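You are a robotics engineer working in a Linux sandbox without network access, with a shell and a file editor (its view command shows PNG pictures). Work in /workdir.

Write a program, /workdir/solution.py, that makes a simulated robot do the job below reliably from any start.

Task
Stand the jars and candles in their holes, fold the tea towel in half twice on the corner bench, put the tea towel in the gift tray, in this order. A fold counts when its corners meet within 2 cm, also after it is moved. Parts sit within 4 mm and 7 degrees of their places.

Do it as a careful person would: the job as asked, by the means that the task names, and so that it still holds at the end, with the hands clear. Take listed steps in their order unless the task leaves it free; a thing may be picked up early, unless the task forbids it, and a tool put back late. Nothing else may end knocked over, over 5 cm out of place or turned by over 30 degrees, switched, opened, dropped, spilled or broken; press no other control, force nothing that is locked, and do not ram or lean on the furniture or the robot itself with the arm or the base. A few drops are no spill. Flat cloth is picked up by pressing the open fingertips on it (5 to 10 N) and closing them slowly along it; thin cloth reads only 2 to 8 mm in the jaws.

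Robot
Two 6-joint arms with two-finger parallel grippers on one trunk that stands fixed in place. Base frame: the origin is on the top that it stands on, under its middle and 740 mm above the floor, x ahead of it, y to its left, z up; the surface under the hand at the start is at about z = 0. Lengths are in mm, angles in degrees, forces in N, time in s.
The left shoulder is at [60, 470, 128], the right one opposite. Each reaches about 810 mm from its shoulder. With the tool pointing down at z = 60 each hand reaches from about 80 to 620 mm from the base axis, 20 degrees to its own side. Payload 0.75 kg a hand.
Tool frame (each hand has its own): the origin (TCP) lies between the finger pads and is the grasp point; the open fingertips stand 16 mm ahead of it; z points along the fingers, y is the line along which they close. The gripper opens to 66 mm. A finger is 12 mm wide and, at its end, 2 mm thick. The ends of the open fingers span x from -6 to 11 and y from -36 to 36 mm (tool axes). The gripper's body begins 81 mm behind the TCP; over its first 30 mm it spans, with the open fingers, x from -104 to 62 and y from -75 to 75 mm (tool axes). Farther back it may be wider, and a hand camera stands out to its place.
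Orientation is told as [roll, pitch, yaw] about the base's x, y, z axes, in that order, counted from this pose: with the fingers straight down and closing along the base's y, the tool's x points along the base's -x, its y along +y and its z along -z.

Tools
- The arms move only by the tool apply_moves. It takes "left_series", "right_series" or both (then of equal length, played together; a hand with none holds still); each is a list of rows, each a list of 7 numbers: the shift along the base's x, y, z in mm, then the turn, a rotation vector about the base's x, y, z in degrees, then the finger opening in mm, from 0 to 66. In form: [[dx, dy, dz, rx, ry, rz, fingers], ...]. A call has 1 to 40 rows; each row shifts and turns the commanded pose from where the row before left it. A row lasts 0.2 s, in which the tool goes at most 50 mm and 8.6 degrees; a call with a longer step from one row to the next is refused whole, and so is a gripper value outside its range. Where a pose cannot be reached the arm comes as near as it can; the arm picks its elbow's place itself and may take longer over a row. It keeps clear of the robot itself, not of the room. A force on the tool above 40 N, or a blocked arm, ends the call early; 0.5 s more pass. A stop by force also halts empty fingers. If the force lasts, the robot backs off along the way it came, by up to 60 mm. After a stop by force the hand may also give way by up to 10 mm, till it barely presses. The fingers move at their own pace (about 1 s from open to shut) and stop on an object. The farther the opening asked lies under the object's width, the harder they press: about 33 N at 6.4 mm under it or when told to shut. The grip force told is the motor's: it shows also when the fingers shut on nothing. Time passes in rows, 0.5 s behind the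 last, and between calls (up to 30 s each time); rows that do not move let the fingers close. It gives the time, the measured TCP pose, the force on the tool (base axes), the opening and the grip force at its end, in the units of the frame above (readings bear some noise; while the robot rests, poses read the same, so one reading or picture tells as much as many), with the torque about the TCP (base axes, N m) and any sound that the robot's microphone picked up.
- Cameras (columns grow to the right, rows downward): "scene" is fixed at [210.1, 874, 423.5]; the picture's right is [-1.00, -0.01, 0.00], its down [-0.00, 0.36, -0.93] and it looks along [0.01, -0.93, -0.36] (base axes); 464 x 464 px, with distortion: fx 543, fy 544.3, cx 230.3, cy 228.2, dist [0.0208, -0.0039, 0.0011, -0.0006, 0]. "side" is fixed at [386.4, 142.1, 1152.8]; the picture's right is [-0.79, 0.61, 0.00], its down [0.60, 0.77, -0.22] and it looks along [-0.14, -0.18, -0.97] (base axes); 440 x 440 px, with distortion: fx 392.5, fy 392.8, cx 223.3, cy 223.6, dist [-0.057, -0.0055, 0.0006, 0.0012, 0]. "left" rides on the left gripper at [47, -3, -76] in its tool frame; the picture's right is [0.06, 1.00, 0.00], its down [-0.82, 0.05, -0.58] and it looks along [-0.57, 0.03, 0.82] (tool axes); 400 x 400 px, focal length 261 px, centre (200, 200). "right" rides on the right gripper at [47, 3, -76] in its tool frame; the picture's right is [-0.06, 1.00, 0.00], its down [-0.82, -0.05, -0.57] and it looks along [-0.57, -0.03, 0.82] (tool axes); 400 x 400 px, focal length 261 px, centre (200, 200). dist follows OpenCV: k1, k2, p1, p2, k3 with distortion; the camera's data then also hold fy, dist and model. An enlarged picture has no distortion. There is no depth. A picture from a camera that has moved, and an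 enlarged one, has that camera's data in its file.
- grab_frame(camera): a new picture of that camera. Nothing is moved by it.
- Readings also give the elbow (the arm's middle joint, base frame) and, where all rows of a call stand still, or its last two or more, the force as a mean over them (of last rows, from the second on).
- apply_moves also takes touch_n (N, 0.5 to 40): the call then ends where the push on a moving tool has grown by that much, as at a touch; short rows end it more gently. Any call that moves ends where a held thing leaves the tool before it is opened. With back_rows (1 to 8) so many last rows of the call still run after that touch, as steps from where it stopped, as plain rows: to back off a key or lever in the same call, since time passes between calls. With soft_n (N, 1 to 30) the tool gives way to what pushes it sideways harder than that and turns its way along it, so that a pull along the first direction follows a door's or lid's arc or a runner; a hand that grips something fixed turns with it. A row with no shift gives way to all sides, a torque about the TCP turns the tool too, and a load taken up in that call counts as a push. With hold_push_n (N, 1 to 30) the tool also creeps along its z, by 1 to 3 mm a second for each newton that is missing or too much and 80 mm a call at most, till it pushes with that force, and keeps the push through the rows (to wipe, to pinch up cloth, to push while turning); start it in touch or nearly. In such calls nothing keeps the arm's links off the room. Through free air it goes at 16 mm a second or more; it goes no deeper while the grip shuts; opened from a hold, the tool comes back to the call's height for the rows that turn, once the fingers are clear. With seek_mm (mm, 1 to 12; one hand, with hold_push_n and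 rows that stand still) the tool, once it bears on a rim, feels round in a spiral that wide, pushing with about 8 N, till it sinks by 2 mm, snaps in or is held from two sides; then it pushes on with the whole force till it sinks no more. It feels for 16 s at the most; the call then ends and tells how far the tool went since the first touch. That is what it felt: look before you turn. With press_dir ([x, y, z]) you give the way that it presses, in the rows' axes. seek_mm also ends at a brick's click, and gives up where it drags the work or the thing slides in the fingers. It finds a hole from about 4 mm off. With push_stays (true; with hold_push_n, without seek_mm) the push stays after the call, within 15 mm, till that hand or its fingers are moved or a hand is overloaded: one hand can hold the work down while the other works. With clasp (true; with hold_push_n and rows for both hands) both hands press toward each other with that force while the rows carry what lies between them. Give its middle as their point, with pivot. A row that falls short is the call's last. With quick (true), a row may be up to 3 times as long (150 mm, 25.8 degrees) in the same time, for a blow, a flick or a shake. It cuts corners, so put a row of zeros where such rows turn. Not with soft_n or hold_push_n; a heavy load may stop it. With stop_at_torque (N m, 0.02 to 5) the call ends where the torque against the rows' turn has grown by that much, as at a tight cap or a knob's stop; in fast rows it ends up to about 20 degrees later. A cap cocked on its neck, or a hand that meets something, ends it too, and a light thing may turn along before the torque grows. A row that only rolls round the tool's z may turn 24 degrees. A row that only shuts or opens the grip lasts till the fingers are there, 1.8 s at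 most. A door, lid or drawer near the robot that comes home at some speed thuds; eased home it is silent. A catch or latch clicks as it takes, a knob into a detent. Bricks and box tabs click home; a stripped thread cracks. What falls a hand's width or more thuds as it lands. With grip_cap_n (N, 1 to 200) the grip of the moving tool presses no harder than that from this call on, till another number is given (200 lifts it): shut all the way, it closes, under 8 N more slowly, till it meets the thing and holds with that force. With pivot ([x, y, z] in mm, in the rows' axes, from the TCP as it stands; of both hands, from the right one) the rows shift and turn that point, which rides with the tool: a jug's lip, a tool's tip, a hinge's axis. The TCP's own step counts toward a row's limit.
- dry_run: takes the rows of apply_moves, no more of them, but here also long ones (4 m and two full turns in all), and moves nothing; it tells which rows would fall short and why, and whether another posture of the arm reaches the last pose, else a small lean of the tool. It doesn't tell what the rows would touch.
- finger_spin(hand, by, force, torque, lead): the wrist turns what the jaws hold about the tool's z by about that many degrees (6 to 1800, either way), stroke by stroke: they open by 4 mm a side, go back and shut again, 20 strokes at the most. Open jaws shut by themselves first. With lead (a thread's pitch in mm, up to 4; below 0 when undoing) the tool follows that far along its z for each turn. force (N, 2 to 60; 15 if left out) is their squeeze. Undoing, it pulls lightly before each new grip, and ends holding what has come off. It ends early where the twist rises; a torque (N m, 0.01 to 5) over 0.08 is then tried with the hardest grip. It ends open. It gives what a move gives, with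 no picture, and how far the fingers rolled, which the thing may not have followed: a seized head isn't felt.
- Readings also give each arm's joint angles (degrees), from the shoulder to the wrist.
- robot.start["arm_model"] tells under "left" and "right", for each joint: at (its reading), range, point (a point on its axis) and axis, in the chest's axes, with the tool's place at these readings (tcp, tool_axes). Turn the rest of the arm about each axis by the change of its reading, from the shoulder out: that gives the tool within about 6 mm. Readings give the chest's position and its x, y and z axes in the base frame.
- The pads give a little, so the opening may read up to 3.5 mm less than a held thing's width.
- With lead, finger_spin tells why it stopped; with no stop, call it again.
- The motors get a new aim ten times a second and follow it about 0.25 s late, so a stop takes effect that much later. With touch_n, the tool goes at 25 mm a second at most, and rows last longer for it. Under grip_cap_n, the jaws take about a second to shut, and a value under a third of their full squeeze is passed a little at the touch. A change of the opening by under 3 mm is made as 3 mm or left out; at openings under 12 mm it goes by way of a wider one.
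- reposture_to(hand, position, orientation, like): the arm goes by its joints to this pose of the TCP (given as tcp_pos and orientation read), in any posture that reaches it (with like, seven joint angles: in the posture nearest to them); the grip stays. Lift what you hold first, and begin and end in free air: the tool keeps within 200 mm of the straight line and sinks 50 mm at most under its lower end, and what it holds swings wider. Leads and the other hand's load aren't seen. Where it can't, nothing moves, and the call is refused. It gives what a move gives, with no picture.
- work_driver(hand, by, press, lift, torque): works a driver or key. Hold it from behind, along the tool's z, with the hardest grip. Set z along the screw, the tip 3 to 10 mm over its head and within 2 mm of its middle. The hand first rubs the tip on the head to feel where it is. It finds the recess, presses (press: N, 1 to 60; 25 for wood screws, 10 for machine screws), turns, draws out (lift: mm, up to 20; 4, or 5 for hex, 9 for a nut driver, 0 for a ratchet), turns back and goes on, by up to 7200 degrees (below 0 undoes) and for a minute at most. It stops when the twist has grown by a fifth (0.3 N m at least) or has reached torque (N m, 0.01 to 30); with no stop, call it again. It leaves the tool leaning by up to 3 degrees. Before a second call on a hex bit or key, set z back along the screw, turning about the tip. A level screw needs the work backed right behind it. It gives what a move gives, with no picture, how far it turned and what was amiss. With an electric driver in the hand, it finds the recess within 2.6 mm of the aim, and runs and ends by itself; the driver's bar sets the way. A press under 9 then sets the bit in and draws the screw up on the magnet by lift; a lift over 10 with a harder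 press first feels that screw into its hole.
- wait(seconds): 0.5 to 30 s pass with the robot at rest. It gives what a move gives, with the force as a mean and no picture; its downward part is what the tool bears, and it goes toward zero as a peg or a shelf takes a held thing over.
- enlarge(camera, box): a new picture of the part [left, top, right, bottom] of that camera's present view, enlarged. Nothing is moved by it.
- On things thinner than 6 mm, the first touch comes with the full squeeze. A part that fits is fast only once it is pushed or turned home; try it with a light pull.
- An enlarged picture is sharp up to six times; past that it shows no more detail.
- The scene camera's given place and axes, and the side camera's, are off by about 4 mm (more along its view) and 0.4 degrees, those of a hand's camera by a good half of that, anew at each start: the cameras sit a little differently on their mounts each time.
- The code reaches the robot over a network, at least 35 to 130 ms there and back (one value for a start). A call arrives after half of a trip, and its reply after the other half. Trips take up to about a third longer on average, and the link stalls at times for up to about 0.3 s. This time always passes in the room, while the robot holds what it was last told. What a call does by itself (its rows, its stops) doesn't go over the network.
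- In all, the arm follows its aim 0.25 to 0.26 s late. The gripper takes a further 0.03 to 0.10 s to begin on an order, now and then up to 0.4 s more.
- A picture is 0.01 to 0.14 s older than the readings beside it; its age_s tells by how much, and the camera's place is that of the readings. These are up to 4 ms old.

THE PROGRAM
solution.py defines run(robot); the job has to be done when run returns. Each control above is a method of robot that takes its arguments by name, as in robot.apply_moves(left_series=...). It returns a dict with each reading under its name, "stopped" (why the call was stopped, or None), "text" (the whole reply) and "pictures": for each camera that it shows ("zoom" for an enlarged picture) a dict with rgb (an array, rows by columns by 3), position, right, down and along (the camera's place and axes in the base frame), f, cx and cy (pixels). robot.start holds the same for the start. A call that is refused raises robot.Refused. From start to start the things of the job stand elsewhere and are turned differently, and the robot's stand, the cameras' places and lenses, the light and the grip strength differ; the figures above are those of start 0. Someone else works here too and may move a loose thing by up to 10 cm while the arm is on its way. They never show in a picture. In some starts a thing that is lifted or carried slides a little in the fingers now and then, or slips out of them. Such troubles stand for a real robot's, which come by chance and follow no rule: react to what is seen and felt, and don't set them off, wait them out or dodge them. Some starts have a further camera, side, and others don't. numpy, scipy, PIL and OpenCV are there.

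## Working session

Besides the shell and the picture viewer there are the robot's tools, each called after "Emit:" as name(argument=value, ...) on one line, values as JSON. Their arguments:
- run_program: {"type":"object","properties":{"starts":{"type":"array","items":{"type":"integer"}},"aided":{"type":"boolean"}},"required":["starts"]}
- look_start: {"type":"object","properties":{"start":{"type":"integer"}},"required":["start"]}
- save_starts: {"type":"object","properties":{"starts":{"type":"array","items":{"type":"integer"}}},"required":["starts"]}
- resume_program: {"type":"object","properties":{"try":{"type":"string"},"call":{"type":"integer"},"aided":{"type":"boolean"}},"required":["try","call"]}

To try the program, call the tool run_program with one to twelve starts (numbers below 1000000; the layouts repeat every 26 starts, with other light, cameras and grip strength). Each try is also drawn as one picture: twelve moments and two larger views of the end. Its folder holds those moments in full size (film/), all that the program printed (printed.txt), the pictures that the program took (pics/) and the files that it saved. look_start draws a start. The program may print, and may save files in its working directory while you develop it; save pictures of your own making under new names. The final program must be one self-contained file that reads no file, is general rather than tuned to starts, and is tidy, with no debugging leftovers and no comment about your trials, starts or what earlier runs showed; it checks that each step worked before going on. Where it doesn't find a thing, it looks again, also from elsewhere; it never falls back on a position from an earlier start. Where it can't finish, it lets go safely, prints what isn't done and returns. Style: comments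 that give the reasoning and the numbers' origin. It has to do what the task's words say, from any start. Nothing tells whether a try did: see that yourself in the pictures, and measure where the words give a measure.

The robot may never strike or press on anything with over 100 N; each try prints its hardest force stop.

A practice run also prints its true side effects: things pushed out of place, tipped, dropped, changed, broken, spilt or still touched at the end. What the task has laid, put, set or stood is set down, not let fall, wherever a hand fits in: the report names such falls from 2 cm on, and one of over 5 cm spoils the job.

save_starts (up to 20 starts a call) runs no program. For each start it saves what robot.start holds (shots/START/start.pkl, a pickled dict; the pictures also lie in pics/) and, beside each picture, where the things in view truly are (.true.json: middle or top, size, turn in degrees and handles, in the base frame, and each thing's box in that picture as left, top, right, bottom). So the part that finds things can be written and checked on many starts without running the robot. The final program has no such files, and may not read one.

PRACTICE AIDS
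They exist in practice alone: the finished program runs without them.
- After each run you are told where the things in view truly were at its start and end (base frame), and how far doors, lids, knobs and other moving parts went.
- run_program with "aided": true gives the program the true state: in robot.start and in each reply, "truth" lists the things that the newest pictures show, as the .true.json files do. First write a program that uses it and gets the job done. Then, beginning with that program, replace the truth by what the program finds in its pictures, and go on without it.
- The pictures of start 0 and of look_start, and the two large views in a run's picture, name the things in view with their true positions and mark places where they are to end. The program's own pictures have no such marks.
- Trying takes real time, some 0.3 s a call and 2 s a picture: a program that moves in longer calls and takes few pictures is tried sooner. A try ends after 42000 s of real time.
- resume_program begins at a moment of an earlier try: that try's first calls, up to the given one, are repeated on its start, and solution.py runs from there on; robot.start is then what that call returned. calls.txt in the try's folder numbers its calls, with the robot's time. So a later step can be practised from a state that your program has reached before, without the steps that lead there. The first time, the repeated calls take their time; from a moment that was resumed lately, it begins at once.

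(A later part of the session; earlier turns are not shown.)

```bash
cd /workdir; cat src/80_spread.py src/85_fold.py src/75_site.py
```

```text
# ---------------------------------------------------------------- handling cloth

# The middle of the fingertips' ends, in tool axes.
TIP = vec(3.7, 0, FINGERTIP)
# A grip sits this far inside a long edge, on the stripe.
GRIP_INSET = 21.0
# This opening gathers the top layer alone.
PINCH = 44


def tip_at(place, axes):
    return vec(place) - axes @ TIP, axes


def lifted(pose, by):
    return pose[0] + by * UP, pose[1]


def reaching(hand, place, yaw, turned=np.eye(3)):
    """The fingertips at `place`, leaning toward `yaw` by 15 degrees or as much more as the reach needs."""
    poses = [tip_at(place, turned @ tool_axes(yaw, lean)) for lean in range(15, 75, 3)]
    return max(poses, key=lambda pose: min(joint_margin(hand, *pose), 2))


class ClothHands:
    """Looks at the towel, and presses, drags, pinches and carries it."""

    def __init__(self, body, eyes):
        self.body, self.eyes, self.site = body, eyes, Site(eyes)
        self.lane_middle, self.lane_angle = vec(320, 30, 0), 0.0
        self.chance = np.random.default_rng(0)

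    def tip(self, hand):
        place, axes = self.body.arm[hand].pose
        return place + axes @ TIP

    def in_lane(self, along, across, height=0.0):
        return self.lane_middle + turn_z(self.lane_angle) @ vec(along, across, height)

    def look(self, height=2.0):
        """The whole towel, seen by both hands from above the lane, or from elsewhere if need be."""
        pictures = []
        for x, y in ((0, 0), (70, 0), (0, 130), (0, -130), (-70, 0), (0, -280)):
            middle = self.lane_middle + [x, y, 0]
            self.body.travel({hand: looking_at(hand, middle + [-60, 130 * SIDE[hand], 380],
                                               middle + [80, 50 * SIDE[hand], 0], 180 - 15 * SIDE[hand])
                              for hand in HANDS}, opening=66)
            pictures += [self.eyes.look(hand) for hand in HANDS]
            for picture in pictures[-2:]:
                self.site.notice(picture)
            cloth = Cloth(pictures, height)
            if cloth.whole:
                return Cloth(pictures + [self.eyes.look(hand, cloth.rim[::20], 50) for hand in HANDS], height)
        raise Trouble("the tea towel is not to be seen")

    def touch_down(self, poses, opening, push, rows=3):
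        """Sets the fingertips on the cloth from above, in one steady descent so that both bear."""
        body = self.body
        for hand in HANDS:
            if hand not in poses and body.arm[hand].place[2] > 100 and abs(body.arm[hand].place[1]) < 300:
                body.park([hand])
        body.travel({hand: lifted(pose, 50) for hand, pose in poses.items()}, opening=opening, height=120)
        body.follow({hand: [lifted(pose, 16)] for hand, pose in poses.items()}, speed=100)
        body.follow({hand: [lifted(pose, -1)] for hand, pose in poses.items()}, speed=40, bearing=True)
        body.fingers(poses, [opening] * rows, hold_push_n=push)

    def lift_off(self, hands, by=50):
        # A push leaves the command some 20 mm below the fingertips.
        self.body.shift({hand: (by + 20) * UP for hand in hands}, rows=4)

    def glide(self, paths, step=14.0, **options):
        """Shifts and turns the commands as they stand, level, by the steps between the given poses."""
        rows = {hand: [] for hand in paths}
        for k in range(1, len(next(iter(paths.values())))):
            moves = {hand: vec(on_bench(path[k][0] - path[k - 1][0]), rotvec(path[k][1] @ path[k - 1][1].T))
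                     for hand, path in paths.items()}
            count = int(max(max(norm(move[:3]) / step, norm(move[3:]) / 6) for move in moves.values())) + 1
            for hand, move in moves.items():
                rows[hand] += [vec(move / count, self.body.arm[hand].asked_opening).tolist()] * count
        return self.body.apply(rows, **options)

    def drag(self, tracks, push=3):
        """Presses shut fingertips on the cloth and draws it along each hand's list of places."""
        ways = {hand: [(0.5 * lean + 0.1 * abs(wrap(yaw - heading(track[0] - SHOULDER[hand]))),
                        [tip_at(place, tool_axes(yaw, lean)) for place in track])
                       for yaw in range(0, 360, 30) for lean in (0, 15, 30)] for hand, track in tracks.items()}
        paths, short = self.site.best_ways(ways, 0)
        if short > 4:
            return False
        self.touch_down({hand: path[0] for hand, path in paths.items()}, 0, push, rows=2)
        self.glide(paths, hold_push_n=push)
        self.lift_off(paths)
        return True

    def pinch(self, poses, push):
        """Gathers a ridge of cloth in each hand; steps of 4 mm make the jaws shut evenly."""
        self.touch_down(poses, PINCH, push)
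        if self.body.fingers(poses, [*range(PINCH - 4, 11, -4), 0], hold_push_n=push):
            self.body.fingers(poses, [0, 0])

    def empty(self, hands):
        """Those of the hands that hold no cloth: a doubled layer reads 2 mm or more."""
        return [hand for hand in hands if self.body.arm[hand].opening < 1.3]

    def take_up(self, ways, again=2):
        """Pinches the cloth in the best of these ways and lifts it a little; gives the poses, or None.

        A pinch comes up empty where only one fingertip bears, so it is tried again, tilted either way."""
        paths, short = self.site.best_ways(ways, PINCH)
        if short > 4:
            return None
        poses = {hand: path[0] for hand, path in paths.items()}
        self.pinch(poses, 8)
        for tilt in (0.8, -0.8)[:again]:
            if empty := self.empty(poses):
                self.let_go(empty)
                self.pinch({hand: (poses[hand][0], poses[hand][1] @ turn([tilt, 0, 0])) for hand in empty}, 10)
        if self.empty(poses):
            self.let_go(list(poses))
            return None
        self.lift_off(poses, 30)
        return poses

    def let_go(self, hands):
        self.body.fingers(hands, [PINCH])
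        self.lift_off(hands)

    @staticmethod
    def edge_grips(edge, inward):
        """Ways to pinch up a ridge that ends at this place of a long edge: best on the stripe."""
        return [(abs(lean - 12) + 3 * deeper, [tip_at(edge + (GRIP_INSET + deeper) * inward, tool_axes(heading(inward), lean))])
                for lean in range(-12, 46, 6) for deeper in (0, 7, 14, 21)]

    @staticmethod
    def held_span(hand, pose, edge):
        """How far beside the towel's middle line a hand has to stay for the ridge to be just taut."""
        return SIDE[hand] * (WIDTH / 2 + 1 - norm(on_bench(pose[0] + pose[1] @ TIP - edge)))

    def facing_poses(self, middle, angle, spans, roll=0.0):
        """Both hands facing each other about `middle`, leaning in as little as their reach allows.

        `spans` gives each fingertip's place along and across `angle`; `roll` tips the fingers along it."""
        return {hand: reaching(hand, middle + turn_z(angle) @ vec(spans[hand], 0), angle - 90 * SIDE[hand],
                               turn(-roll * toward(angle + 90))) for hand in HANDS}

    def carry(self, steps, **options):
        return self.body.follow({hand: [poses[hand] for poses in steps] for hand in steps[0]}, **options)


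# ---------------------------------------------------------------- spreading the towel out

def end_pairs(corners, outward):
    """Pairs of open corners that belong to one end, the left hand's first; the best toward `outward` first."""
    pairs = []
    for one, other in product(corners, corners):
        way, between = unit(one.way() + other.way()), other.at(0) - one.at(0)
        if (one.side > other.side and one.way() @ other.way() > 0.4 and abs(between @ way) < 90
                and 40 < between @ np.cross(UP, way) < WIDTH and one.merit + other.merit > 110):
            pairs.append((one, other) if between[1] < 0 else (other, one))
    return sorted(pairs, key=lambda pair: -sum(corner.merit + corner.at(0) @ outward for corner in pair))


class Spreader(ClothHands):
    """Draws the heap apart till one end lies open, hangs the towel from that end and lays it out.

    Where they can, the fingers press on a single layer: a fold that is pressed stays as a kink."""

    def room(self, points):
        """How far places on the bench lie from anything that a fingertip could strike."""
        return np.min([self.site.gap(points)] + [np.linalg.norm((points - part.foot)[..., :2], axis=-1) - 25
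                                                 for part in self.site.loose_parts], axis=0)

    def press_spot(self, cloth, corners, direction):
        """The free spot farthest toward `direction`: at an open corner, or else on a stripe, or else any."""
        def merit(corner):
            # A square fold looks like a corner, but has no opposite one that is of the same hand.
            opposite = any(other.side == corner.side and norm(other.at(0) - corner.at(0)) > 170 for other in corners)
            return corner.at(16) @ direction + 20 * opposite + 0.08 * corner.at(0)[0]

        outermost = (cloth.rim @ direction).max()
        outer = [corner for corner in corners
                 if corner.square and corner.at(0) @ direction > outermost - 50 and self.room(corner.at(16)) > 22]
        if outer:
            return max(outer, key=merit).at(16, 1)
        inside = distance_to(~cloth.mask) > 10
        spots = raised(cloth.plan.xy[inside], 0)
        return spots[(spots @ direction + 30 * cloth.stripes()[inside] + 20 * np.minimum(self.room(spots) - 28, 0)).argmax()]

    def track(self, start, goal):
        """A way for a fingertip from `start` to `goal` that bends round what is in between."""
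        points, ways = np.linspace(start, goal, 13), np.array([toward(angle) for angle in range(0, 360, 20)])
        for _ in range(60):
            points[1:-1] += (points[:-2] + points[2:] - 2 * points[1:-1]) / 4
            for point in points[1:]:
                if (lack := 36 - self.room(point)) > 0:
                    point += lack * ways[self.room(point + 5 * ways).argmax()]
        return list(points)

    def far_left(self):
        """Where the heap's left corner is to go: the far left corner of the lane, or a free spot near it."""
        spots = np.array([self.in_lane(along, across) for along in range(170, 50, -10) for across in range(110, 0, -5)])
        return spots[(np.linalg.norm(spots - spots[0], axis=1) + 5 * np.maximum(36 - self.room(spots), 0)).argmin()]

    def pull_apart(self, cloth, corners):
        """Pulls the heap's two ends apart along a diagonal of the lane, to 390 of their 430 mm.

        While the right end lies on the tray, the left one goes first, which thins the heap out."""
        axis = unit(cloth.farthest_from(cloth.middle) - cloth.middle)
        axis = axis * np.sign(axis @ toward(50)) if cloth.span > 280 else toward(90)
        spots = {hand: self.press_spot(cloth, corners, SIDE[hand] * axis) for hand in HANDS}
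        tail = norm(cloth.rim[(cloth.rim @ axis).argmin()] - spots[RIGHT])
        goal = self.far_left()
        left = {LEFT: self.track(spots[LEFT], goal)}
        right = {RIGHT: self.track(spots[RIGHT], goal - (390 - max(tail - 25, 0)) * toward(self.lane_angle + 27))}
        return self.first_drag([left | right, left, right] if tail < 50 or cloth.span > 280 else [left, left | right])

    def first_drag(self, choices):
        """Makes the first of these drags that is within reach and long enough to change something."""
        return any(self.drag(tracks) for tracks in choices if max(norm(way[-1] - way[0]) for way in tracks.values()) > 35)

    def widen(self, pair):
        """Draws the longer stripe of an end away from the shorter one, which comes free by that."""
        short, long = sorted(pair, key=lambda corner: corner.length)
        spot, out = long.at(20 if long.square else max(80, long.start + 20), 1), -long.side * np.cross(UP, long.way())
        goal = spot + (205 - (spot - short.at(20)) @ out) * out
        hands = sorted(HANDS, key=lambda hand: norm(goal - SHOULDER[hand]))
        return any(self.drag({hand: self.track(spot, goal)}) for hand in hands)

    def hang_out(self, pair):
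        """Hangs the towel from a ridge near one end, so that it falls open, and lays it along the lane.

        Gives where its middle should then lie, or None."""
        grips, edges, ways = {}, {}, {}
        for hand, corner in zip(HANDS, pair):
            grips[hand] = max(min(corner.length - 25, 75.0), corner.start + 20, 30.0)
            edges[hand] = corner.at(grips[hand], -STRIPE_INSET)
            ways[hand] = self.edge_grips(edges[hand], corner.side * np.cross(UP, corner.way(grips[hand])))
        if not (poses := self.take_up(ways)):
            return None
        grip = np.mean(list(grips.values()))
        spans = {hand: (grip - grips[hand], self.held_span(hand, poses[hand], edges[hand])) for hand in HANDS}
        hang, first, last = LENGTH - grip, -210, 190 - np.ptp(list(grips.values())) / 2
        pose = lambda along, height: self.facing_poses(self.in_lane(along, 0, height), self.lane_angle, spans)
        self.carry([pose(0, 0.7 * hang), pose(first, hang + 25)], speed=140, rest=4)
        # The hands go farther than the towel is long, so that its hem trails and does not tuck under.
        self.carry([pose(first + share * (last - first), 4 + height * hang)
                    for share, height in ((0, 0.98), (0.2, 0.88), (0.45, 0.6), (0.75, 0.27), (1, 0.02))], speed=120)
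        self.let_go(HANDS)
        return self.in_lane(last + grip - LENGTH / 2, 0)

    def shake_out(self, cloth, corners):
        """Hangs the towel from one spot at its rim and lays it down anew along the lane's diagonal."""
        for angle in self.chance.permutation(range(0, 360, 45)):
            spot = self.press_spot(cloth, corners, toward(angle))
            inward = unit(cloth.middle - spot)
            ways = [(lean, [tip_at(spot + 20 * inward, tool_axes(heading(inward) + side, lean))])
                    for side in (90, -90) for lean in (0, 15, 30)]
            if self.take_up({LEFT: ways}):
                start, goal = self.in_lane(-150, -50), self.far_left()
                self.carry([{LEFT: reaching(LEFT, place, heading(place - SHOULDER[LEFT]))}
                            for place in (self.in_lane(0, 0, 300), start + 430 * UP, goal + 10 * UP)], speed=140)
                self.let_go([LEFT])
                return True
        return False

    def flat_layer(self, cloth, middle):
        """The towel counted from its near end, if it lies flat and open to both sides of its middle.

        A square fold between two columns of trees looks just like an end. So unless all six columns
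        show, the middle has to be where the hands should have put it."""
        layer = top_layer(cloth, toward(self.lane_angle))
        if layer is None:
            return None
        pitch = np.diff(TREE_COLUMNS)[0]
        hidden = round((TREE_COLUMNS[-1] - layer.own[:, 0].max()) / pitch)
        for skipped in range(hidden + 1):
            whole = layer.counted_from(-skipped * pitch)
            if ((hidden == 0 or middle is not None and abs((whole.at(LENGTH / 2, 0) - middle) @ whole.u) < 25)
                    and (abs(whole.own[:, 0] - LENGTH / 2) < pitch).sum() >= 5 and len(whole.own) >= 9
                    and abs(wrap(whole.angle - self.lane_angle)) < 18 and sides_open(cloth, whole, LENGTH / 2)):
                return whole
        return None

    def survey(self):
        cloth = self.look()
        self.lane_middle, self.lane_angle = self.site.lane()
        return cloth

    def clear_tray(self):
        """Draws the towel off the tray's holes if it lies on or near them; gives it as last seen."""
        for _ in range(5):
            cloth = self.survey()
            holes = np.array([self.eyes.tray.to_base(at, 0) for _, at in HOLES])
            if cloth.distance(holes).min() > 42:
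                return cloth
            corners = open_corners(cloth)
            nearest_hole = holes[cloth.distance(holes).argmin()]
            if not self.first_drag([
                    {LEFT: self.track(self.press_spot(cloth, corners, toward(90)), self.far_left())},
                    {RIGHT: self.track(self.press_spot(cloth, corners, unit(nearest_hole - cloth.middle)), self.in_lane(0, 10))}]):
                self.shake_out(cloth, corners)
        raise Trouble("the tea towel cannot be taken off the tray")

    def spread(self):
        """Works on the towel till it lies flat in the lane; gives its layer."""
        middle, widened, pulls = None, False, 0
        for _ in range(7):
            cloth = self.survey()
            layer = self.flat_layer(cloth, middle)
            if layer is not None:
                return layer
            # The end by which the towel has just hung lies at the far side, folded over.
            corners, outward = open_corners(cloth), toward(0) * (0.05 if middle is None else -0.3)
            pairs = end_pairs(corners, outward) if cloth.span > 290 else []
            narrow = pairs and norm(pairs[0][0].at(40) - pairs[0][1].at(40)) < 150
            middle, widened = None, narrow and not widened and self.widen(pairs[0])
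            if widened or any((middle := self.hang_out(pair)) is not None for pair in pairs[:2]):
                pulls = 0
            elif pulls < 3 and self.pull_apart(cloth, corners):
                pulls += 1
            else:
                pulls = 0
                self.shake_out(cloth, corners)
        raise Trouble("the tea towel cannot be spread out")


def sides_open(cloth, layer, u):
    """Whether both stripes and the hems beside them show around that u, so are not folded away."""
    us = u + np.arange(-50, 51, 5)
    return all(cloth.at(cloth.mask, layer.at(us, side * (WIDTH / 2 - 7))).mean() > 0.9
               and cloth.at(grow(cloth.red, 2), layer.at(us, side * (WIDTH / 2 - STRIPE_INSET))).mean() > 0.9
               for side in (1, -1))


# ---------------------------------------------------------------- folding

class Folder(Spreader):
    """Folds the flat towel twice."""

    def fold_across(self, layer):
        """The first fold: hangs the towel from its middle line and lays it down toward the robot.

        The near half comes to lie below. It is left a little longer, so that its edge shows."""
        u = LENGTH / 2 + 6
        edges = {hand: layer.at(u, SIDE[hand] * WIDTH / 2) for hand in HANDS}
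        poses = self.take_up({hand: self.edge_grips(edges[hand], -SIDE[hand] * layer.v) for hand in HANDS}, again=0)
        if not poses:
            return False
        spans = {hand: (0, self.held_span(hand, poses[hand], edges[hand])) for hand in HANDS}
        pose = lambda along, height, roll=0: self.facing_poses(self.in_lane(along, 0, height), self.lane_angle, spans, roll)
        start = (layer.at(u, 0) - self.lane_middle) @ toward(self.lane_angle)
        self.carry([pose(start, 150), pose(start, 220), pose(135, 220)], speed=110, rest=4)
        # The fingers end tipped toward the cloth, so that the ridge in them is laid flat too.
        self.carry([pose(*key) for key in ((135, 192), (105, 165), (65, 135), (-10, 78), (-65, 35, 20), (-105, 14, 45))], speed=100)
        self.body.fingers(HANDS, [24])
        self.carry([pose(-128, 36, 45), pose(-128, 100, 10)], speed=100)
        return True


# ---------------------------------------------------------------- the room left for the towel

# The nearest wall seen stands 640 mm ahead. The board's rim is 10 mm high; a candle on it or in
# its hole reaches up to 80 mm.
WALL_X, BOARD_TOP, PARTS_TOP = 640.0, 10.0, 80.0


def rectangle(middle, angle, half, count=12):
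    return vec(middle[:2], 0) + raised(box_sides(0, vec(half), count)[0] / 0.975, 0) @ turn_z(angle).T


class Site:
    """What the towel and the hands have to keep clear of: tray, board, parts, trunk and wall."""

    def __init__(self, eyes):
        self.eyes = eyes
        self.plan = Plan((0, -100), (660, 620), 2.0)
        self.board = np.zeros(self.plan.shape, bool)
        self.from_board = np.full(self.plan.shape, 500.0)
        self.loose_parts = []

    def notice(self, picture):
        """Marks the board where the picture shows its tan, and clears it where it shows bench or towel."""
        seen = self.plan.draw(picture.lens, shrink(picture.free & (picture.light > 35), 2), BOARD_TOP) > 0.99
        warmth = self.plan.draw(picture.lens, blur(picture.warmth, 1.0), BOARD_TOP)
        yellow = self.plan.draw(picture.lens, picture.yellow, BOARD_TOP)
        tan = seen & (warmth > 0.11) & (yellow > -0.12) & (self.eyes.tray.distance(self.plan.xy) > 150)
        board = self.board & ~(seen & (warmth < 0.07)) | tan
        for piece in pieces(grow(shrink(board, 3), 3), 1000)[:1]:
            hull = cv2.convexHull(border(piece))
            self.board = cv2.fillConvexPoly(np.zeros(self.plan.shape, np.uint8), hull, 1) > 0
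            self.from_board = distance_to(self.board) - distance_to(~self.board)
            self.from_board *= self.plan.step

    def board_gap(self, points):
        return sample(self.from_board, self.plan.cell(points), 300.0)

    def gap(self, points):
        """Level distance to the nearest thing. Cloth may brush the board, which is low and empty."""
        points = np.asarray(points)
        return np.min([self.eyes.tray.distance(points), self.board_gap(points) + 6, WALL_X - points[..., 0],
                       np.linalg.norm(points[..., :2], axis=-1) - 55], axis=0)

    def room(self, hand, pose, opening):
        """The least gap that an arm in this pose leaves to any of these things."""
        balls, tray = arm_balls(hand, *pose, opening), self.eyes.tray
        places, radii = balls[:, :3], balls[:, 3]
        tall = [(tray.to_base(at, 0), PART_RADIUS[kind]) for kind, at in HOLES]
        tall += [(part.foot, part.radius + 5) for part in self.loose_parts]
        prisms = [(tray.distance(places), TRAY_TOP), (self.board_gap(places), BOARD_TOP)]
        prisms += [(np.linalg.norm((places - foot)[:, :2], axis=1) - radius, PARTS_TOP) for foot, radius in tall]
        gaps = [np.hypot(np.maximum(beside, 0), np.maximum(places[:, 2] - top, 0)) - radii for beside, top in prisms]
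        return min(np.min(gaps), (WALL_X - places[:, 0] - radii).min(), ball_gap(balls, TRUNK_BALLS))

    def best_ways(self, ways, opening):
        """Picks from each hand's list of (cost, poses) so that all is within reach and keeps clear.

        Gives the poses for each hand, and by how many mm or degrees the best choice still falls short."""
        def lack(hand, poses):
            return (max(2 - min(joint_margin(hand, *pose) for pose in poses), 0)
                    + max(5 - min(self.room(hand, pose, opening) for pose in poses), 0))

        ranked = [sorted(((cost + 10 * (short := lack(hand, poses)), short, poses) for cost, poses in options),
                         key=lambda way: way[0])[:20] for hand, options in ways.items()]
        best = (np.inf, np.inf, None)
        for choice in sorted(product(*ranked), key=lambda choice: sum(way[0] for way in choice)):
            cost, short = (sum(way[i] for way in choice) for i in (0, 1))
            if cost >= best[0]:
                break
            paths = dict(zip(ways, (way[2] for way in choice)))
            close = max(10 - min(clearance(dict(zip(paths, poses)), opening) for poses in zip(*paths.values())), 0)
            best = min(best, (cost + 10 * close, short + close, paths), key=lambda entry: entry[0])
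        return best[2], best[1]

    def lane(self):
        """The middle and heading of the roomiest place for the flat towel that both hands reach."""
        def score(place):
            y, angle = place
            gap = self.gap(rectangle((320, y), angle, (LENGTH / 2, WIDTH / 2))).min()
            return min(gap, 15) + 0.2 * min(gap, 45) - 0.1 * abs(y - 20) - 0.4 * abs(angle)

        y, angle = max(product(range(-60, 171, 4), range(-12, 13, 2)), key=score)
        return vec(320, y, 0), float(angle)
```

```bash
cd /workdir; cat src/10_core.py src/20_motion.py src/70_cloth_sight.py
```

```text
from itertools import combinations, product

import numpy as np
import cv2
from scipy import ndimage
from scipy.optimize import least_squares, linear_sum_assignment
from scipy.spatial.transform import Rotation, Slerp

# All lengths are in mm, all angles in degrees, all places in the base frame.

LEFT, RIGHT = "left", "right"
HANDS = (LEFT, RIGHT)
SIDE = {LEFT: 1, RIGHT: -1}
OTHER = {LEFT: RIGHT, RIGHT: LEFT}
UP = np.array([0.0, 0.0, 1.0])


class Trouble(Exception):
    """A step did not work, and trying it again did not help."""


# ---------------------------------------------------------------- geometry

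def vec(*parts):
    return np.hstack(parts).astype(float)


def on_bench(v):
    return vec(v[:2], 0)


def norm(v):
    return float(np.linalg.norm(v))


def unit(v):
    return np.asarray(v, float) / max(norm(v), 1e-9)


def wrap(angle):
    return (angle + 180.0) % 360.0 - 180.0


def heading(v):
    return float(np.degrees(np.arctan2(v[1], v[0])))


def toward(angle):
    return np.array([np.cos(np.radians(angle)), np.sin(np.radians(angle)), 0.0])


def turn(rotvec):
    return cv2.Rodrigues(np.radians(np.asarray(rotvec, float)))[0]


def rotvec(matrix):
    return Rotation.from_matrix(matrix).as_rotvec(degrees=True)


def turn_y(angle):
    return turn([0, angle, 0])


def turn_z(angle):
    return turn([0, 0, angle])


FINGERS_DOWN = np.diag([-1.0, 1.0, -1.0])


def tool_axes(yaw, lean=0.0):
    """Tool axes with the hand camera facing `yaw` and the fingers leaning that way by `lean`.

    The lean is about the closing line, so both fingertips stay at one height."""
    return turn_z(yaw) @ turn_y(-lean) @ FINGERS_DOWN


# ---------------------------------------------------------------- arm kinematics

# From robot.start["arm_model"]: the elbow lies 300 mm along and 60 mm ahead of the upper arm,
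# the wrist's middle 300 mm beyond it and the TCP 200 mm beyond that.
SHOULDER = {hand: vec(60, 470 * SIDE[hand], 128) for hand in HANDS}
UPPER_ARM, FOREARM, HAND_LENGTH = vec(60, 0, 300), 300.0, 200.0
FINGERTIP = 16.0
# The joints' ranges with a margin. The shoulder leans back by 28 degrees at most, which keeps
# the elbow off the wall and the cabinet; the wrist stays off its singular straight posture.
JOINT_LOW = vec(-40, -28, 19, -130, 12, -168)
JOINT_HIGH = vec(115, 67, 160, 130, 122, 168)


def links(hand, q):
    """The axes of each link, and the places of elbow, wrist and TCP, at joint angles q."""
    s = -SIDE[hand]
    frames = [turn_z(s * q[0])]
    for step in (turn_y(q[1]), turn_y(q[2]), turn_z(s * q[3]), turn_y(q[4]), turn_z(s * q[5])):
        frames.append(frames[-1] @ step)
    elbow = SHOULDER[hand] + frames[1] @ UPPER_ARM
    wrist = elbow + FOREARM * frames[2][:, 2]
    return frames, elbow, wrist, wrist + HAND_LENGTH * frames[5][:, 2]


def joints(hand, place, axes):
    """Joint angles (elbow up) for a TCP pose; beyond reach, those of the stretched arm."""
    s = -SIDE[hand]
    w = place - HAND_LENGTH * axes[:, 2] - SHOULDER[hand]
    upper = norm(UPPER_ARM)
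    bend = np.arccos(np.clip((w @ w - upper ** 2 - FOREARM ** 2) / (2 * upper * FOREARM), -1, 1))
    rise = np.arctan2(np.hypot(w[0], w[1]), w[2]) - np.arctan2(
        FOREARM * np.sin(bend), upper + FOREARM * np.cos(bend))
    q1 = np.degrees(rise - np.arctan2(UPPER_ARM[0], UPPER_ARM[2]))
    pitch = np.degrees(rise + bend)
    m = (turn_z(heading(w)) @ turn_y(pitch)).T @ axes
    return vec(s * heading(w), q1, pitch - q1, s * heading(m[:, 2]),
               np.degrees(np.arccos(np.clip(m[2, 2], -1, 1))), s * heading((-m[2, 0], m[2, 1])))


def joint_margin(hand, place, axes):
    """Degrees left to the nearest end of a joint's range; below 0 if out of reach."""
    q = joints(hand, place, axes)
    return float(min((q - JOINT_LOW).min(), (JOINT_HIGH - q).min()))


def joint_lag(hand, q):
    """How far each joint's command stands from the joint: by weight, and either way by friction.

    Fitted to resting readings: both grow with the lever of the links that a joint carries."""
    frames, *places = links(hand, q)
    elbow, wrist, tcp = ((place - SHOULDER[hand]) @ frames[0][:, 0] / 400 for place in places)
    outer = 0.77 * wrist + 0.23 * tcp
    sag = vec(0, 0.45 * elbow + 0.9 * outer, 0.55 * (outer - elbow), 0, 0, 0)
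    return -sag, vec(0.1, 0.42, 0.1, 0.06, 0.2, 0.08) + vec(0, 0.47, 0.8, 0, 0, 0) * abs(sag)


# The hand as balls (x, y, z, radius) in tool axes, from the given sizes and from pictures: one shut
# finger from its tip on; then the rail, motor, hand camera, the wide mount opposite to it, and wrist.
FINGER_BALLS = np.array([[4, 1, 8, 9], [2, 10, -15, 17], [-2, 17, -42, 25]], float)
HAND_BALLS = np.array([[-10, 55, -75, 38], [-10, -55, -75, 38], [-12, 0, -80, 38], [-15, 0, -115, 42],
                       [48, 0, -78, 18], [-65, 0, -120, 25], [-100, 0, -110, 28], [0, 0, -160, 45],
                       [0, 0, -200, 45]], float)
# The trunk: a post 100 mm high, and a mast that leans back from it.
TRUNK_BALLS = np.array([[0, 0, z, 52] for z in (10, 45, 80)] + [[-0.3 * z, 0, 100 + z, 28] for z in range(30, 500, 35)])


def arm_balls(hand, place, axes, opening):
    _, elbow, wrist, _ = links(hand, joints(hand, place, axes))
    finger = FINGER_BALLS + [0, opening / 2, 0, 0]
    own = np.vstack([finger, finger * [1, -1, 1, 1], HAND_BALLS])
    forearm = [vec(wrist + share * (elbow - wrist), 35) for share in np.linspace(0.15, 1, 7)]
    return np.vstack([np.c_[place + own[:, :3] @ axes.T, own[:, 3]], forearm])


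def ball_gap(these, those):
    return float((np.linalg.norm(these[:, None, :3] - those[:, :3], axis=2) - these[:, 3:] - those[:, 3]).min())


def clearance(poses, opening=66.0):
    """The least gap that arms in these poses leave to each other and to the trunk."""
    balls = [arm_balls(hand, *pose, opening) for hand, pose in poses.items()]
    return min(ball_gap(these, those) for these, those in combinations(balls + [TRUNK_BALLS], 2))


# ---------------------------------------------------------------- moving

ROW_TIME, ROW_TURN, MAX_ROWS = 0.2, 7.8, 40
PARK = vec(300, 330, 280)


class Arm:
    """One arm: its last reading, and how far each joint's command stands ahead of it (its play).

    The command itself is never told. For each joint, a Kalman filter over the play and the
    friction's size learns both from where the free arm comes to rest."""

    def __init__(self, hand):
        self.hand = hand
        self.play, self.friction = np.zeros(6), np.ones(6)
        self.doubt = np.tile(np.diag([1.0, 0.25 ** 2]), (6, 1, 1))
        self.asked_opening = None
        self.bias = PoseBias(hand)

    def read(self, reply):
        get = lambda name: reply[f"{self.hand}_{name}"]
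        self.read_place = vec(get("tcp_pos"))
        self.read_axes = Rotation.from_euler("xyz", get("orientation"), degrees=True).as_matrix() @ FINGERS_DOWN
        self.force = vec(get("wrist_force"))
        self.opening = get("opening")
        self.grip = get("grasp_force")
        if self.asked_opening is None:
            self.asked_opening = 0.0 if self.grip > 5 else min(self.opening, 66.0)

    @property
    def pose(self):
        return self.bias.true_pose(self.read_place, self.read_axes)

    @property
    def place(self):
        return self.pose[0]

    @property
    def axes(self):
        return self.pose[1]

    def command(self, q):
        frames, _, _, tcp = links(self.hand, q + joint_lag(self.hand, q)[0] + self.play)
        return tcp, frames[5]

    def rows(self, poses, opening):
        """Rows that take the arm through `poses` (as read), with the joints' lag allowed for."""
        q = joints(self.hand, self.read_place, self.read_axes)
        place, axes = self.command(q)
        rows, play = [], self.play
        for pose in poses:
            next_q = joints(self.hand, *pose)
            friction = joint_lag(self.hand, next_q)[1] * self.friction
            self.play = np.clip(self.play + 5 * (next_q - q), -friction, friction)
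            next_place, next_axes = self.command(next_q)
            rows.append(vec(next_place - place, rotvec(next_axes @ axes.T), opening).tolist())
            q, place, axes = next_q, next_place, next_axes
        self.play = play
        return rows

    def moved(self, rows, reply, bearing):
        """Takes a move's reply; what the rows asked and the joints did not follow is their play."""
        before = expected = joints(self.hand, self.read_place, self.read_axes)
        place, axes = self.command(before)
        for row in rows:
            place, axes = place + row[:3], turn(row[3:6]) @ axes
            asked = joints(self.hand, place, axes)
            weight, friction = joint_lag(self.hand, expected)
            way = np.clip((asked - weight - expected) / (friction * self.friction), -1, 1)
            expected = asked - weight - way * friction * self.friction
        self.read(reply)
        self.asked_opening = rows[-1][6]
        q = joints(self.hand, self.read_place, self.read_axes)
        weight, friction = joint_lag(self.hand, q)
        self.play = asked - q - weight
        if reply["stopped"]:
            self.play = np.clip(-weight, -friction, friction)
        elif not bearing:
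            self.doubt[:, 0, 0] += (0.15 * friction) ** 2 * (abs(q - before).sum() / 20 + 0.1)
            for j in range(6):
                if abs(q[j] - before[j]) > 0.08 and abs(way[j]) > 0.9:
                    self.learn_play(j, np.sign(way[j]) * friction[j])
                elif abs(self.play[j]) > friction[j] * self.friction[j]:
                    self.learn_play(j, np.sign(self.play[j]) * friction[j])

    def learn_play(self, j, edge):
        """Joint j was dragged along, so its play is truly at this edge of the friction's band."""
        slopes, noise = vec(1, edge), (0.3 * abs(edge) + 0.02) ** 2
        surprise = self.play[j] - edge * self.friction[j]
        if surprise ** 2 > 6 * (slopes @ self.doubt[j] @ slopes + noise):
            # The robot has shifted the command by itself, as it does to keep up a push.
            self.doubt[j, 0, 0] += 25 * surprise ** 2
        gain = self.doubt[j] @ slopes / (slopes @ self.doubt[j] @ slopes + noise)
        self.doubt[j] -= np.outer(gain, slopes @ self.doubt[j])
        self.play[j] -= gain[0] * surprise
        self.friction[j] = np.clip(self.friction[j] + gain[1] * surprise, 0.4, 1.8)


class Body:
    """Moves the two arms along straight lines between true poses."""

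    def __init__(self, robot):
        self.robot = robot
        self.arm = {hand: Arm(hand) for hand in HANDS}
        for arm in self.arm.values():
            arm.read(robot.start)

    def apply(self, series, bearing=False, **options):
        """Plays rows for one hand or both; gives why they were stopped, or None.

        `bearing` tells that the move ends against something, which says nothing about friction."""
        parts = np.max([[np.ceil(max(norm(row[:3]) / 49.5, norm(row[3:6]) / 8.5, 1)) for row in rows]
                        for rows in series.values()], axis=0).astype(int).tolist()
        series = {hand: [[v / n for v in row[:6]] + row[6:] for row, n in zip(rows, parts) for _ in range(n)]
                  for hand, rows in series.items()}
        count = len(next(iter(series.values())))
        for first in range(0, count, MAX_ROWS):
            part = {hand: rows[first:first + MAX_ROWS] for hand, rows in series.items()}
            reply = self.robot.apply_moves(**{f"{hand}_series": rows for hand, rows in part.items()}, **options)
            for hand, arm in self.arm.items():
                if hand in part:
                    arm.moved(part[hand], reply, bearing or "hold_push_n" in options)
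                else:
                    arm.read(reply)
            self.reply = reply
            if reply["stopped"]:
                return reply["stopped"]
        return None

    def follow(self, paths, speed=220.0, opening=None, rest=1, **options):
        """Takes each hand in `paths` through its list of (place, axes), the hands in step."""
        knots = {}
        for hand, path in paths.items():
            arm = self.arm[hand]
            places, axes = zip((arm.read_place, arm.read_axes), *(arm.bias.read_pose(*pose) for pose in path))
            knots[hand] = np.array(places), Rotation.from_matrix(np.array(axes))
        length = np.max([np.maximum(np.linalg.norm(np.diff(places, axis=0), axis=1) / (speed * ROW_TIME),
                                    np.degrees((turns[1:] * turns[:-1].inv()).magnitude()) / ROW_TURN)
                         for places, turns in knots.values()], axis=0)
        times = vec(0, np.cumsum(np.maximum(length, 1e-3)))
        ticks = np.linspace(0, times[-1], int(np.ceil(times[-1])) + 1)[1:]
        series = {}
        for hand, (places, turns) in knots.items():
            arm = self.arm[hand]
            poses = zip(np.array([np.interp(ticks, times, column) for column in places.T]).T,
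                        Slerp(times, turns)(ticks).as_matrix())
            asked = arm.asked_opening if opening is None else opening
            series[hand] = arm.rows(poses, asked) + [[0] * 6 + [asked]] * rest
        return self.apply(series, **options)

    def move(self, hand, place, axes=None, **options):
        axes = self.arm[hand].axes if axes is None else axes
        return self.follow({hand: [(vec(place), axes)]}, **options)

    def route(self, hand, goal, height, spread):
        """Up to `height`, outward by `spread`, by the joints to the same beside the goal, and in to it."""
        ends = [(vec(place[:2], max(place[2], height)), axes) for place, axes in (self.arm[hand].pose, goal)]
        floor = min(place[2] for place, _ in ends)
        aside = [joints(hand, place + [0, SIDE[hand] * spread, 0], axes) for place, axes in ends]
        between = [links(hand, q) for q in np.linspace(*aside, 14)]
        between = [(vec(tcp[:2], max(tcp[2], floor)), frames[5]) for frames, _, _, tcp in between]
        return [ends[0]] + between + [ends[1], goal]

    def travel(self, goals, height=150.0, **options):
        """Moves to the poses in `goals`, not sideways below `height`, and keeps the arms apart.

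        Up there the joints go straight to their goal, so no joint leaves its range on the way."""
        still = {hand: self.arm[hand].pose for hand in HANDS if hand not in goals}
        for spread, lift in ((0, 0), (70, 0), (150, 0), (150, 120), (240, 120)):
            paths = {hand: self.route(hand, goal, height + lift, spread) for hand, goal in goals.items()}
            gaps = [clearance({**still, **dict(zip(paths, poses))}, 40) for poses in zip(*paths.values())]
            if min(gaps) >= min(20, gaps[0] - 3, gaps[-1] - 3):
                return self.follow(paths, **options)
        raise Trouble("the arms are in each other's way")

    def park(self, hands=HANDS, **options):
        return self.travel({hand: (PARK * [1, SIDE[hand], 1], tool_axes(0)) for hand in hands}, **options)

    def settle(self, goals, tolerance=2.0, tries=3, **options):
< truncated 26 characters >ses in `goals` and takes up what the soft joints leave over."""
        for _ in range(tries):
            stopped = self.follow({hand: [pose] for hand, pose in goals.items()}, rest=1, **options)
            goals = {hand: pose for hand, pose in goals.items()
                     if norm(self.arm[hand].place - pose[0]) > tolerance}
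            if stopped or not goals:
                return stopped
        return None

    def shift(self, shifts, rows=1, **options):
        """Shifts the command as it stands, as is needed while a hand bears on something."""
        return self.apply({hand: [vec(vec(by) / rows, 0, 0, 0, self.arm[hand].asked_opening).tolist()] * rows
                           for hand, by in shifts.items()}, **options)

    def fingers(self, hands, openings, **options):
        return self.apply({hand: [[0] * 6 + [float(o)] for o in openings] for hand in hands}, **options)


# ---------------------------------------------------------------- seeing the towel

# The towel and its print, measured in pictures: a stripe along each long edge, and six columns
# of three trees between them, which all point across the towel the same way.
LENGTH, WIDTH = 390.0, 270.0
STRIPE_INSET, STRIPE_WIDTH = 18.6, 10.0
TREE_COLUMNS, TREE_ROWS = 32.5 + 65.0 * np.arange(6), -68.5 + 66.0 * np.arange(3)
HALF_TREE = np.array([[26, 0], [11, 8.7], [10.4, 4.4], [-1, 12.3], [-1.7, 6.9], [-13.8, 16], [-13.7, 3.3], [-19, 3.1]])
TREE = np.vstack([HALF_TREE, HALF_TREE[:0:-1] * [1, -1]])
TREE_AREA = 665.0


def pieces(mask, least):
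    """The mask's connected pieces of at least that many cells, largest first."""
    count, labels, stats, _ = cv2.connectedComponentsWithStats(mask.astype(np.uint8), connectivity=8)
    return [labels == i for i in sorted(range(1, count), key=lambda i: -stats[i, 4]) if stats[i, 4] >= least]


def distance_to(mask):
    return cv2.distanceTransform((~mask).astype(np.uint8), cv2.DIST_L2, 5)


def border(mask):
    """The cells along the mask's longest outline, anticlockwise."""
    return max(cv2.findContours(mask.astype(np.uint8), cv2.RETR_EXTERNAL, cv2.CHAIN_APPROX_NONE)[0], key=len)[::-1, 0]


def smooth_mean(image, weight, sigma):
    """The weighted mean around each cell; worked out at an eighth of the size, for speed."""
    small = lambda full: blur(cv2.resize(full.astype(np.float32), None, fx=1 / 8, fy=1 / 8,
                                         interpolation=cv2.INTER_AREA), sigma / 8)
    return cv2.resize(small(image * weight) / (small(weight) + 1e-4), image.shape[::-1])


def cloth_colours(picture, plan, height):
    """Per cell: how white it is (0 on the bench, 1 on the towel), and whether it is red or green."""
    seen = plan.draw(picture.lens, shrink(picture.free, 2), height) > 0.99
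    warmth, yellow, redness, light = (plan.draw(picture.lens, channel, height) for channel in (
        blur(picture.warmth, 0.6), picture.yellow, picture.redness, picture.light))
    red = seen & (yellow < -0.45) & (redness > 0.4) & (light > 14)
    green = seen & (yellow > 0.25) & (redness < -0.22) & (warmth < 0) & (light > 14)
    pale = seen & (abs(yellow) < 0.15) & (abs(warmth) < 0.25) & (light > 45)
    # White and bench differ little, and by the light: both are measured here, in and around the
    # print, from which hardly any white lies farther than 40 mm.
    away = distance_to((red | green) & (blur(pale, 12) > 0.3))
    plain = pale & (away > 40) & (abs(warmth) < 0.09)
    cooler = smooth_mean(warmth, plain & (warmth > smooth_mean(warmth, plain, 40) - 0.04), 40) - warmth
    white = pale & (away > 6) & (away < 12)
    contrast = max(np.median(cooler[white]), 0.05) if white.sum() > 300 else 0.1
    # Both inks are dark in blue, and their true edge lies halfway down to that.
    blue = plan.draw(picture.lens, blur(picture.rgb[..., 2], 0.5), height)
    dark = seen & (blue < 0.62 * cv2.dilate(cv2.erode(blue, disc(1)), disc(7)))
    red, green = (shrink(ink, 2) | dark & grow(ink, 2) for ink in (red, green))
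    return np.dstack([cooler / contrast * (pale & (away < 75)), red, green]), seen


class Cloth:
    """The towel from above, at 1 mm a cell.

    Each cell comes from the picture that shows it finest, or from the `favoured` hand's if that shows it."""

    plan = Plan((20, -620), (640, 480), 1.0)

    def __init__(self, pictures, height=2.0, favoured=None):
        colours, best = np.zeros(self.plan.shape + (3,), np.float32), np.zeros(self.plan.shape)
        for picture in pictures:
            if not hasattr(picture, "drawn"):
                offset = self.plan.points(height) - picture.lens.place
                drawn, seen = cloth_colours(picture, self.plan, height)
                picture.drawn = drawn, seen * picture.lens.focal * abs(offset[..., 2]) / (offset ** 2).sum(2)
            fineness = picture.drawn[1] * (100 if picture.hand == favoured else 1)
            colours[fineness > best] = picture.drawn[0][fineness > best]
            best = np.maximum(best, fineness)
        self.pictures = pictures
        self.seen = best > 0
        self.whiteness, red, green = colours[..., 0], colours[..., 1] > 0, colours[..., 2] > 0
        white = grow(shrink(self.whiteness > 0.5, 1), 1)
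        ink = (red | green) & grow(white, 20)
        whole = pieces(grow(shrink(shrink(grow(white | ink, 5), 5), 2), 2), 2000)
        whole = max(whole, key=lambda piece: min((piece & ink).sum(), (piece & white).sum()), default=white & False)
        self.mask = ndimage.binary_fill_holes(whole)
        self.red, self.ink = red & grow(self.mask, 2), ink & grow(self.mask, 2)

    def at(self, mask, points):
        return sample(mask.astype(np.float32), self.plan.cell(points))

    def distance(self, points):
        return sample(distance_to(self.mask), self.plan.cell(points), 200.0)

    @property
    def middle(self):
        return vec(self.plan.xy[self.mask].mean(0), 0)

    @property
    def rim(self):
        return raised(self.plan.place(border(self.mask)), 0)

    def farthest_from(self, place):
        rim = self.rim
        return rim[np.linalg.norm(rim - place, axis=1).argmax()]

    @property
    def span(self):
        end = self.farthest_from(self.middle)
        return norm(self.farthest_from(end) - end)

    @property
    def whole(self):
        return self.mask.any() and not (grow(self.mask, 5) & ~self.seen).any()

    def stripes(self):
        """The red that has smooth sides, as a tree has not, or is longer than a tree."""
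        found = np.zeros_like(self.red)
        for piece in pieces(self.red, 150):
            cells = np.argwhere(piece).astype(np.float32)
            _, sides, _ = cv2.minAreaRect(cells)
            thick = distance_to(~piece).max()
            if max(sides) > 58 or (max(sides) > 26 and thick < 8 and len(cells) > 1.45 * thick * max(sides)):
                found |= piece
        return found

    def trees(self):
        """Place and heading of each tree that shows whole and undistorted, so on flat cloth."""
        stencil = Plan((-45, -45), (45, 45), 0.5)
        shape = cv2.fillPoly(np.zeros(stencil.shape, np.float32), [stencil.cell(TREE).round().astype(np.int32)], 1)
        found = []
        for piece in pieces(self.ink, 0.7 * TREE_AREA):
            points = self.plan.xy[piece]
            if len(points) > 1.5 * TREE_AREA:
                continue
            middle = points.mean(0)
            inside = lambda angle: sample(shape, stencil.cell((points - middle) @ turn_z(angle)[:2, :2])).sum()
            angle = max(range(0, 360, 6), key=inside)
            angle = max(range(angle - 4, angle + 5), key=inside)
            if inside(angle) > 0.7 * (len(points) + TREE_AREA - inside(angle)):
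                found.append((vec(middle, 0), angle))
        return found

    def trace_stripe(self, start, way):
        """The stripe's middle line in steps of 5 mm, as far as it is even and nearly straight."""
        line, offsets, red = [start], np.arange(-12, 12.1, 0.5), self.red.astype(np.float32)
        while len(line) < LENGTH / 5:
            ahead, across = line[-1] + 5 * way, np.cross(UP, way)
            runs, _ = ndimage.label(sample(red, self.plan.cell(ahead + offsets[:, None] * across)) > 0.5)
            run = offsets[runs == runs[len(runs) // 2]]
            if not runs[len(runs) // 2] or abs(np.ptp(run) - STRIPE_WIDTH) > 3.5 or abs(run.mean()) > 2:
                break
            line.append(ahead + run.mean() * across)
            way = unit(2 * way + unit(line[-1] - line[max(len(line) - 4, 0)]))
        return np.array(line)

    def stripe_lines(self):
        """The middle lines of the even stretches of stripe."""
        red, lines = self.plan.xy[self.red], []
        seeds = self.plan.xy[self.stripes() & (abs(distance_to(~self.red) - STRIPE_WIDTH / 2) < 1.2)]
        while len(seeds):
            seed = seeds[len(seeds) // 2]
            near = red[np.linalg.norm(red - seed, axis=1) < 14]
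            start, way = vec(near.mean(0), 0), vec(np.linalg.eigh(np.cov(near.T))[1][:, 1], 0)
            line = np.vstack([self.trace_stripe(start, -way)[:0:-1], self.trace_stripe(start, way)])
            seeds = seeds[np.linalg.norm(seeds[:, None] - np.vstack([seed, line[:, :2]]), axis=2).min(1) > 8]
            if len(line) > 6:
                lines.append(line)
        return lines

    def reach(self, start, way):
        """How far the cloth goes on from `start`."""
        on_cloth = self.at(self.mask, start + np.arange(0, 150, 0.5)[:, None] * way) > 0.5
        return 0.5 * np.cumprod(on_cloth).sum()

    def corners(self):
        """The ends of those stripes that have their hem open beside them and run out at the outline."""
        found = []
        for whole, order, side in product(self.stripe_lines(), (1, -1), (1, -1)):
            line = whole[::order]
            ways = ndimage.uniform_filter1d(np.gradient(line, axis=0), 5, axis=0, mode="nearest") / 5
            cloth = lambda inward: self.at(self.mask, line + inward * side * np.cross(UP, ways)) > 0.5
            hem_open = np.convolve(cloth(-10) & cloth(24) & ~cloth(-26), np.ones(4), "valid") == 4
            if hem_open.any():
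                first = hem_open.argmax()
                behind = [self.reach(line[first] + inward * side * np.cross(UP, ways[first]), -ways[first])
                          for inward in (-10, 0, 20, 40)]
                square = behind[1] < 22 and abs(behind[0] - behind[1]) < 6
                start = behind[1] if square else max(behind)
                if start < 90:
                    found.append(Corner(line[first:], start, side, square))
        return found


class Corner:
    """A corner with its stripe, which lies open from `start` to `length` mm from the towel's end.

    `side` is 1 if the towel lies to the left of that stripe, else -1."""

    def __init__(self, line, start, side, square):
        self.line, self.start, self.side, self.square = line, start, side, square
        self.run = start + vec(0, np.cumsum(np.linalg.norm(np.diff(line, axis=0), axis=1)))
        self.length = self.run[-1]
        self.merit = min(self.length - start, 110) - 0.5 * start + 30 * square

    def on_line(self, u):
        return vec([np.interp(u, self.run, column) for column in self.line.T])

    def way(self, u=0.0):
        u = min(max(u, self.start + 15), self.length - 15)
        return unit(self.on_line(u + 15) - self.on_line(u - 15))

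    def at(self, u, inward=0.0):
        way = self.way(u)
        return self.on_line(u) + min(u - self.start, 0) * way + inward * self.side * np.cross(UP, way)


def open_corners(cloth):
    """The corners that either hand sees; raised cloth hides some of them from the other one."""
    found = [corner for hand in HANDS for corner in Cloth(cloth.pictures, favoured=hand).corners()]
    found.sort(key=lambda corner: -corner.merit)
    return [corner for i, corner in enumerate(found)
            if all(norm(corner.at(0) - better.at(0)) > 25 or corner.side != better.side for better in found[:i])]


class Layer:
    """A flat stretch of the towel in its own measures: u from one end, v from its middle line."""

    def __init__(self, own, places):
        self.own, self.places = own, places
        a, b = own - own.mean(0), (places - places.mean(0))[:, :2]
        self.angle = heading(((a * b).sum(), (a[:, 0] * b[:, 1] - a[:, 1] * b[:, 0]).sum()))
        self.u, self.v = toward(self.angle), toward(self.angle + 90)
        self.origin = places.mean(0) - own.mean(0) @ [self.u, self.v]
        self.misfit = places - self.origin - own @ [self.u, self.v]

    def counted_from(self, u):
        return Layer(self.own - [u, 0], self.places)

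    def at(self, u, v):
        """Where that point of the cloth lies, going mostly by the trees nearest to it."""
        own = np.stack(np.broadcast_arrays(u, v), -1)
        weights = (((own[..., None, :] - self.own) ** 2).sum(-1) + 30 ** 2) ** -2.0
        return self.origin + own @ [self.u, self.v] + weights @ self.misfit / weights.sum(-1)[..., None]


def top_layer(cloth, way):
    """The largest set of trees that stand as printed, as a layer whose u runs most nearly along `way`.

    Its first column is taken for the towel's first."""
    trees = cloth.trees()
    places = np.array([place for place, _ in trees])
    pitch = vec(np.diff(TREE_COLUMNS)[0], np.diff(TREE_ROWS)[0])
    best = []
    for first, (_, angle) in enumerate(trees):
        alike = np.array([abs(wrap(other - angle)) < 15 for _, other in trees])
        grid, across = {first: np.zeros(2)}, angle
        # Grown from tree to neighbouring tree, so that a slight bend does not add up.
        for _ in range(6):
            for known, new in product(list(grid), np.flatnonzero(alike)):
                step = (places[new] - places[known]) @ np.array([toward(across - 90), toward(across)]).T
                cells = np.round(step / pitch)
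                if new not in grid and abs(cells).max() == 1 and norm(step - cells * pitch) < 6 + 2 * (len(grid) < 2):
                    grid[new] = grid[known] + cells
            if len(grid) > 1:
                across = Layer(np.array(list(grid.values())) * pitch, places[list(grid)]).angle + 90
        best = max(best, list(grid.items()), key=len)
    if len(best) < 2:
        return None
    cells, places = np.array([cell for _, cell in best]), places[[index for index, _ in best]]
    cells -= cells.min(0)
    if cells[:, 1].max() > 2:
        return None

    def stripes_shown(layer):
        return sum(cloth.at(cloth.red, layer.at(np.arange(10, 180, 5), side * (WIDTH / 2 - STRIPE_INSET))).mean()
                   for side in (1, -1))

    sign = np.sign(Layer(cells * pitch, places).u @ way)
    us = TREE_COLUMNS[0] + (sign * cells[:, 0] - (sign * cells[:, 0]).min()) * pitch[0]
    return max((Layer(np.c_[us, sign * TREE_ROWS[cells[:, 1].astype(int) + row]], places)
                for row in range(3 - int(cells[:, 1].max()))), key=stripes_shown)
```

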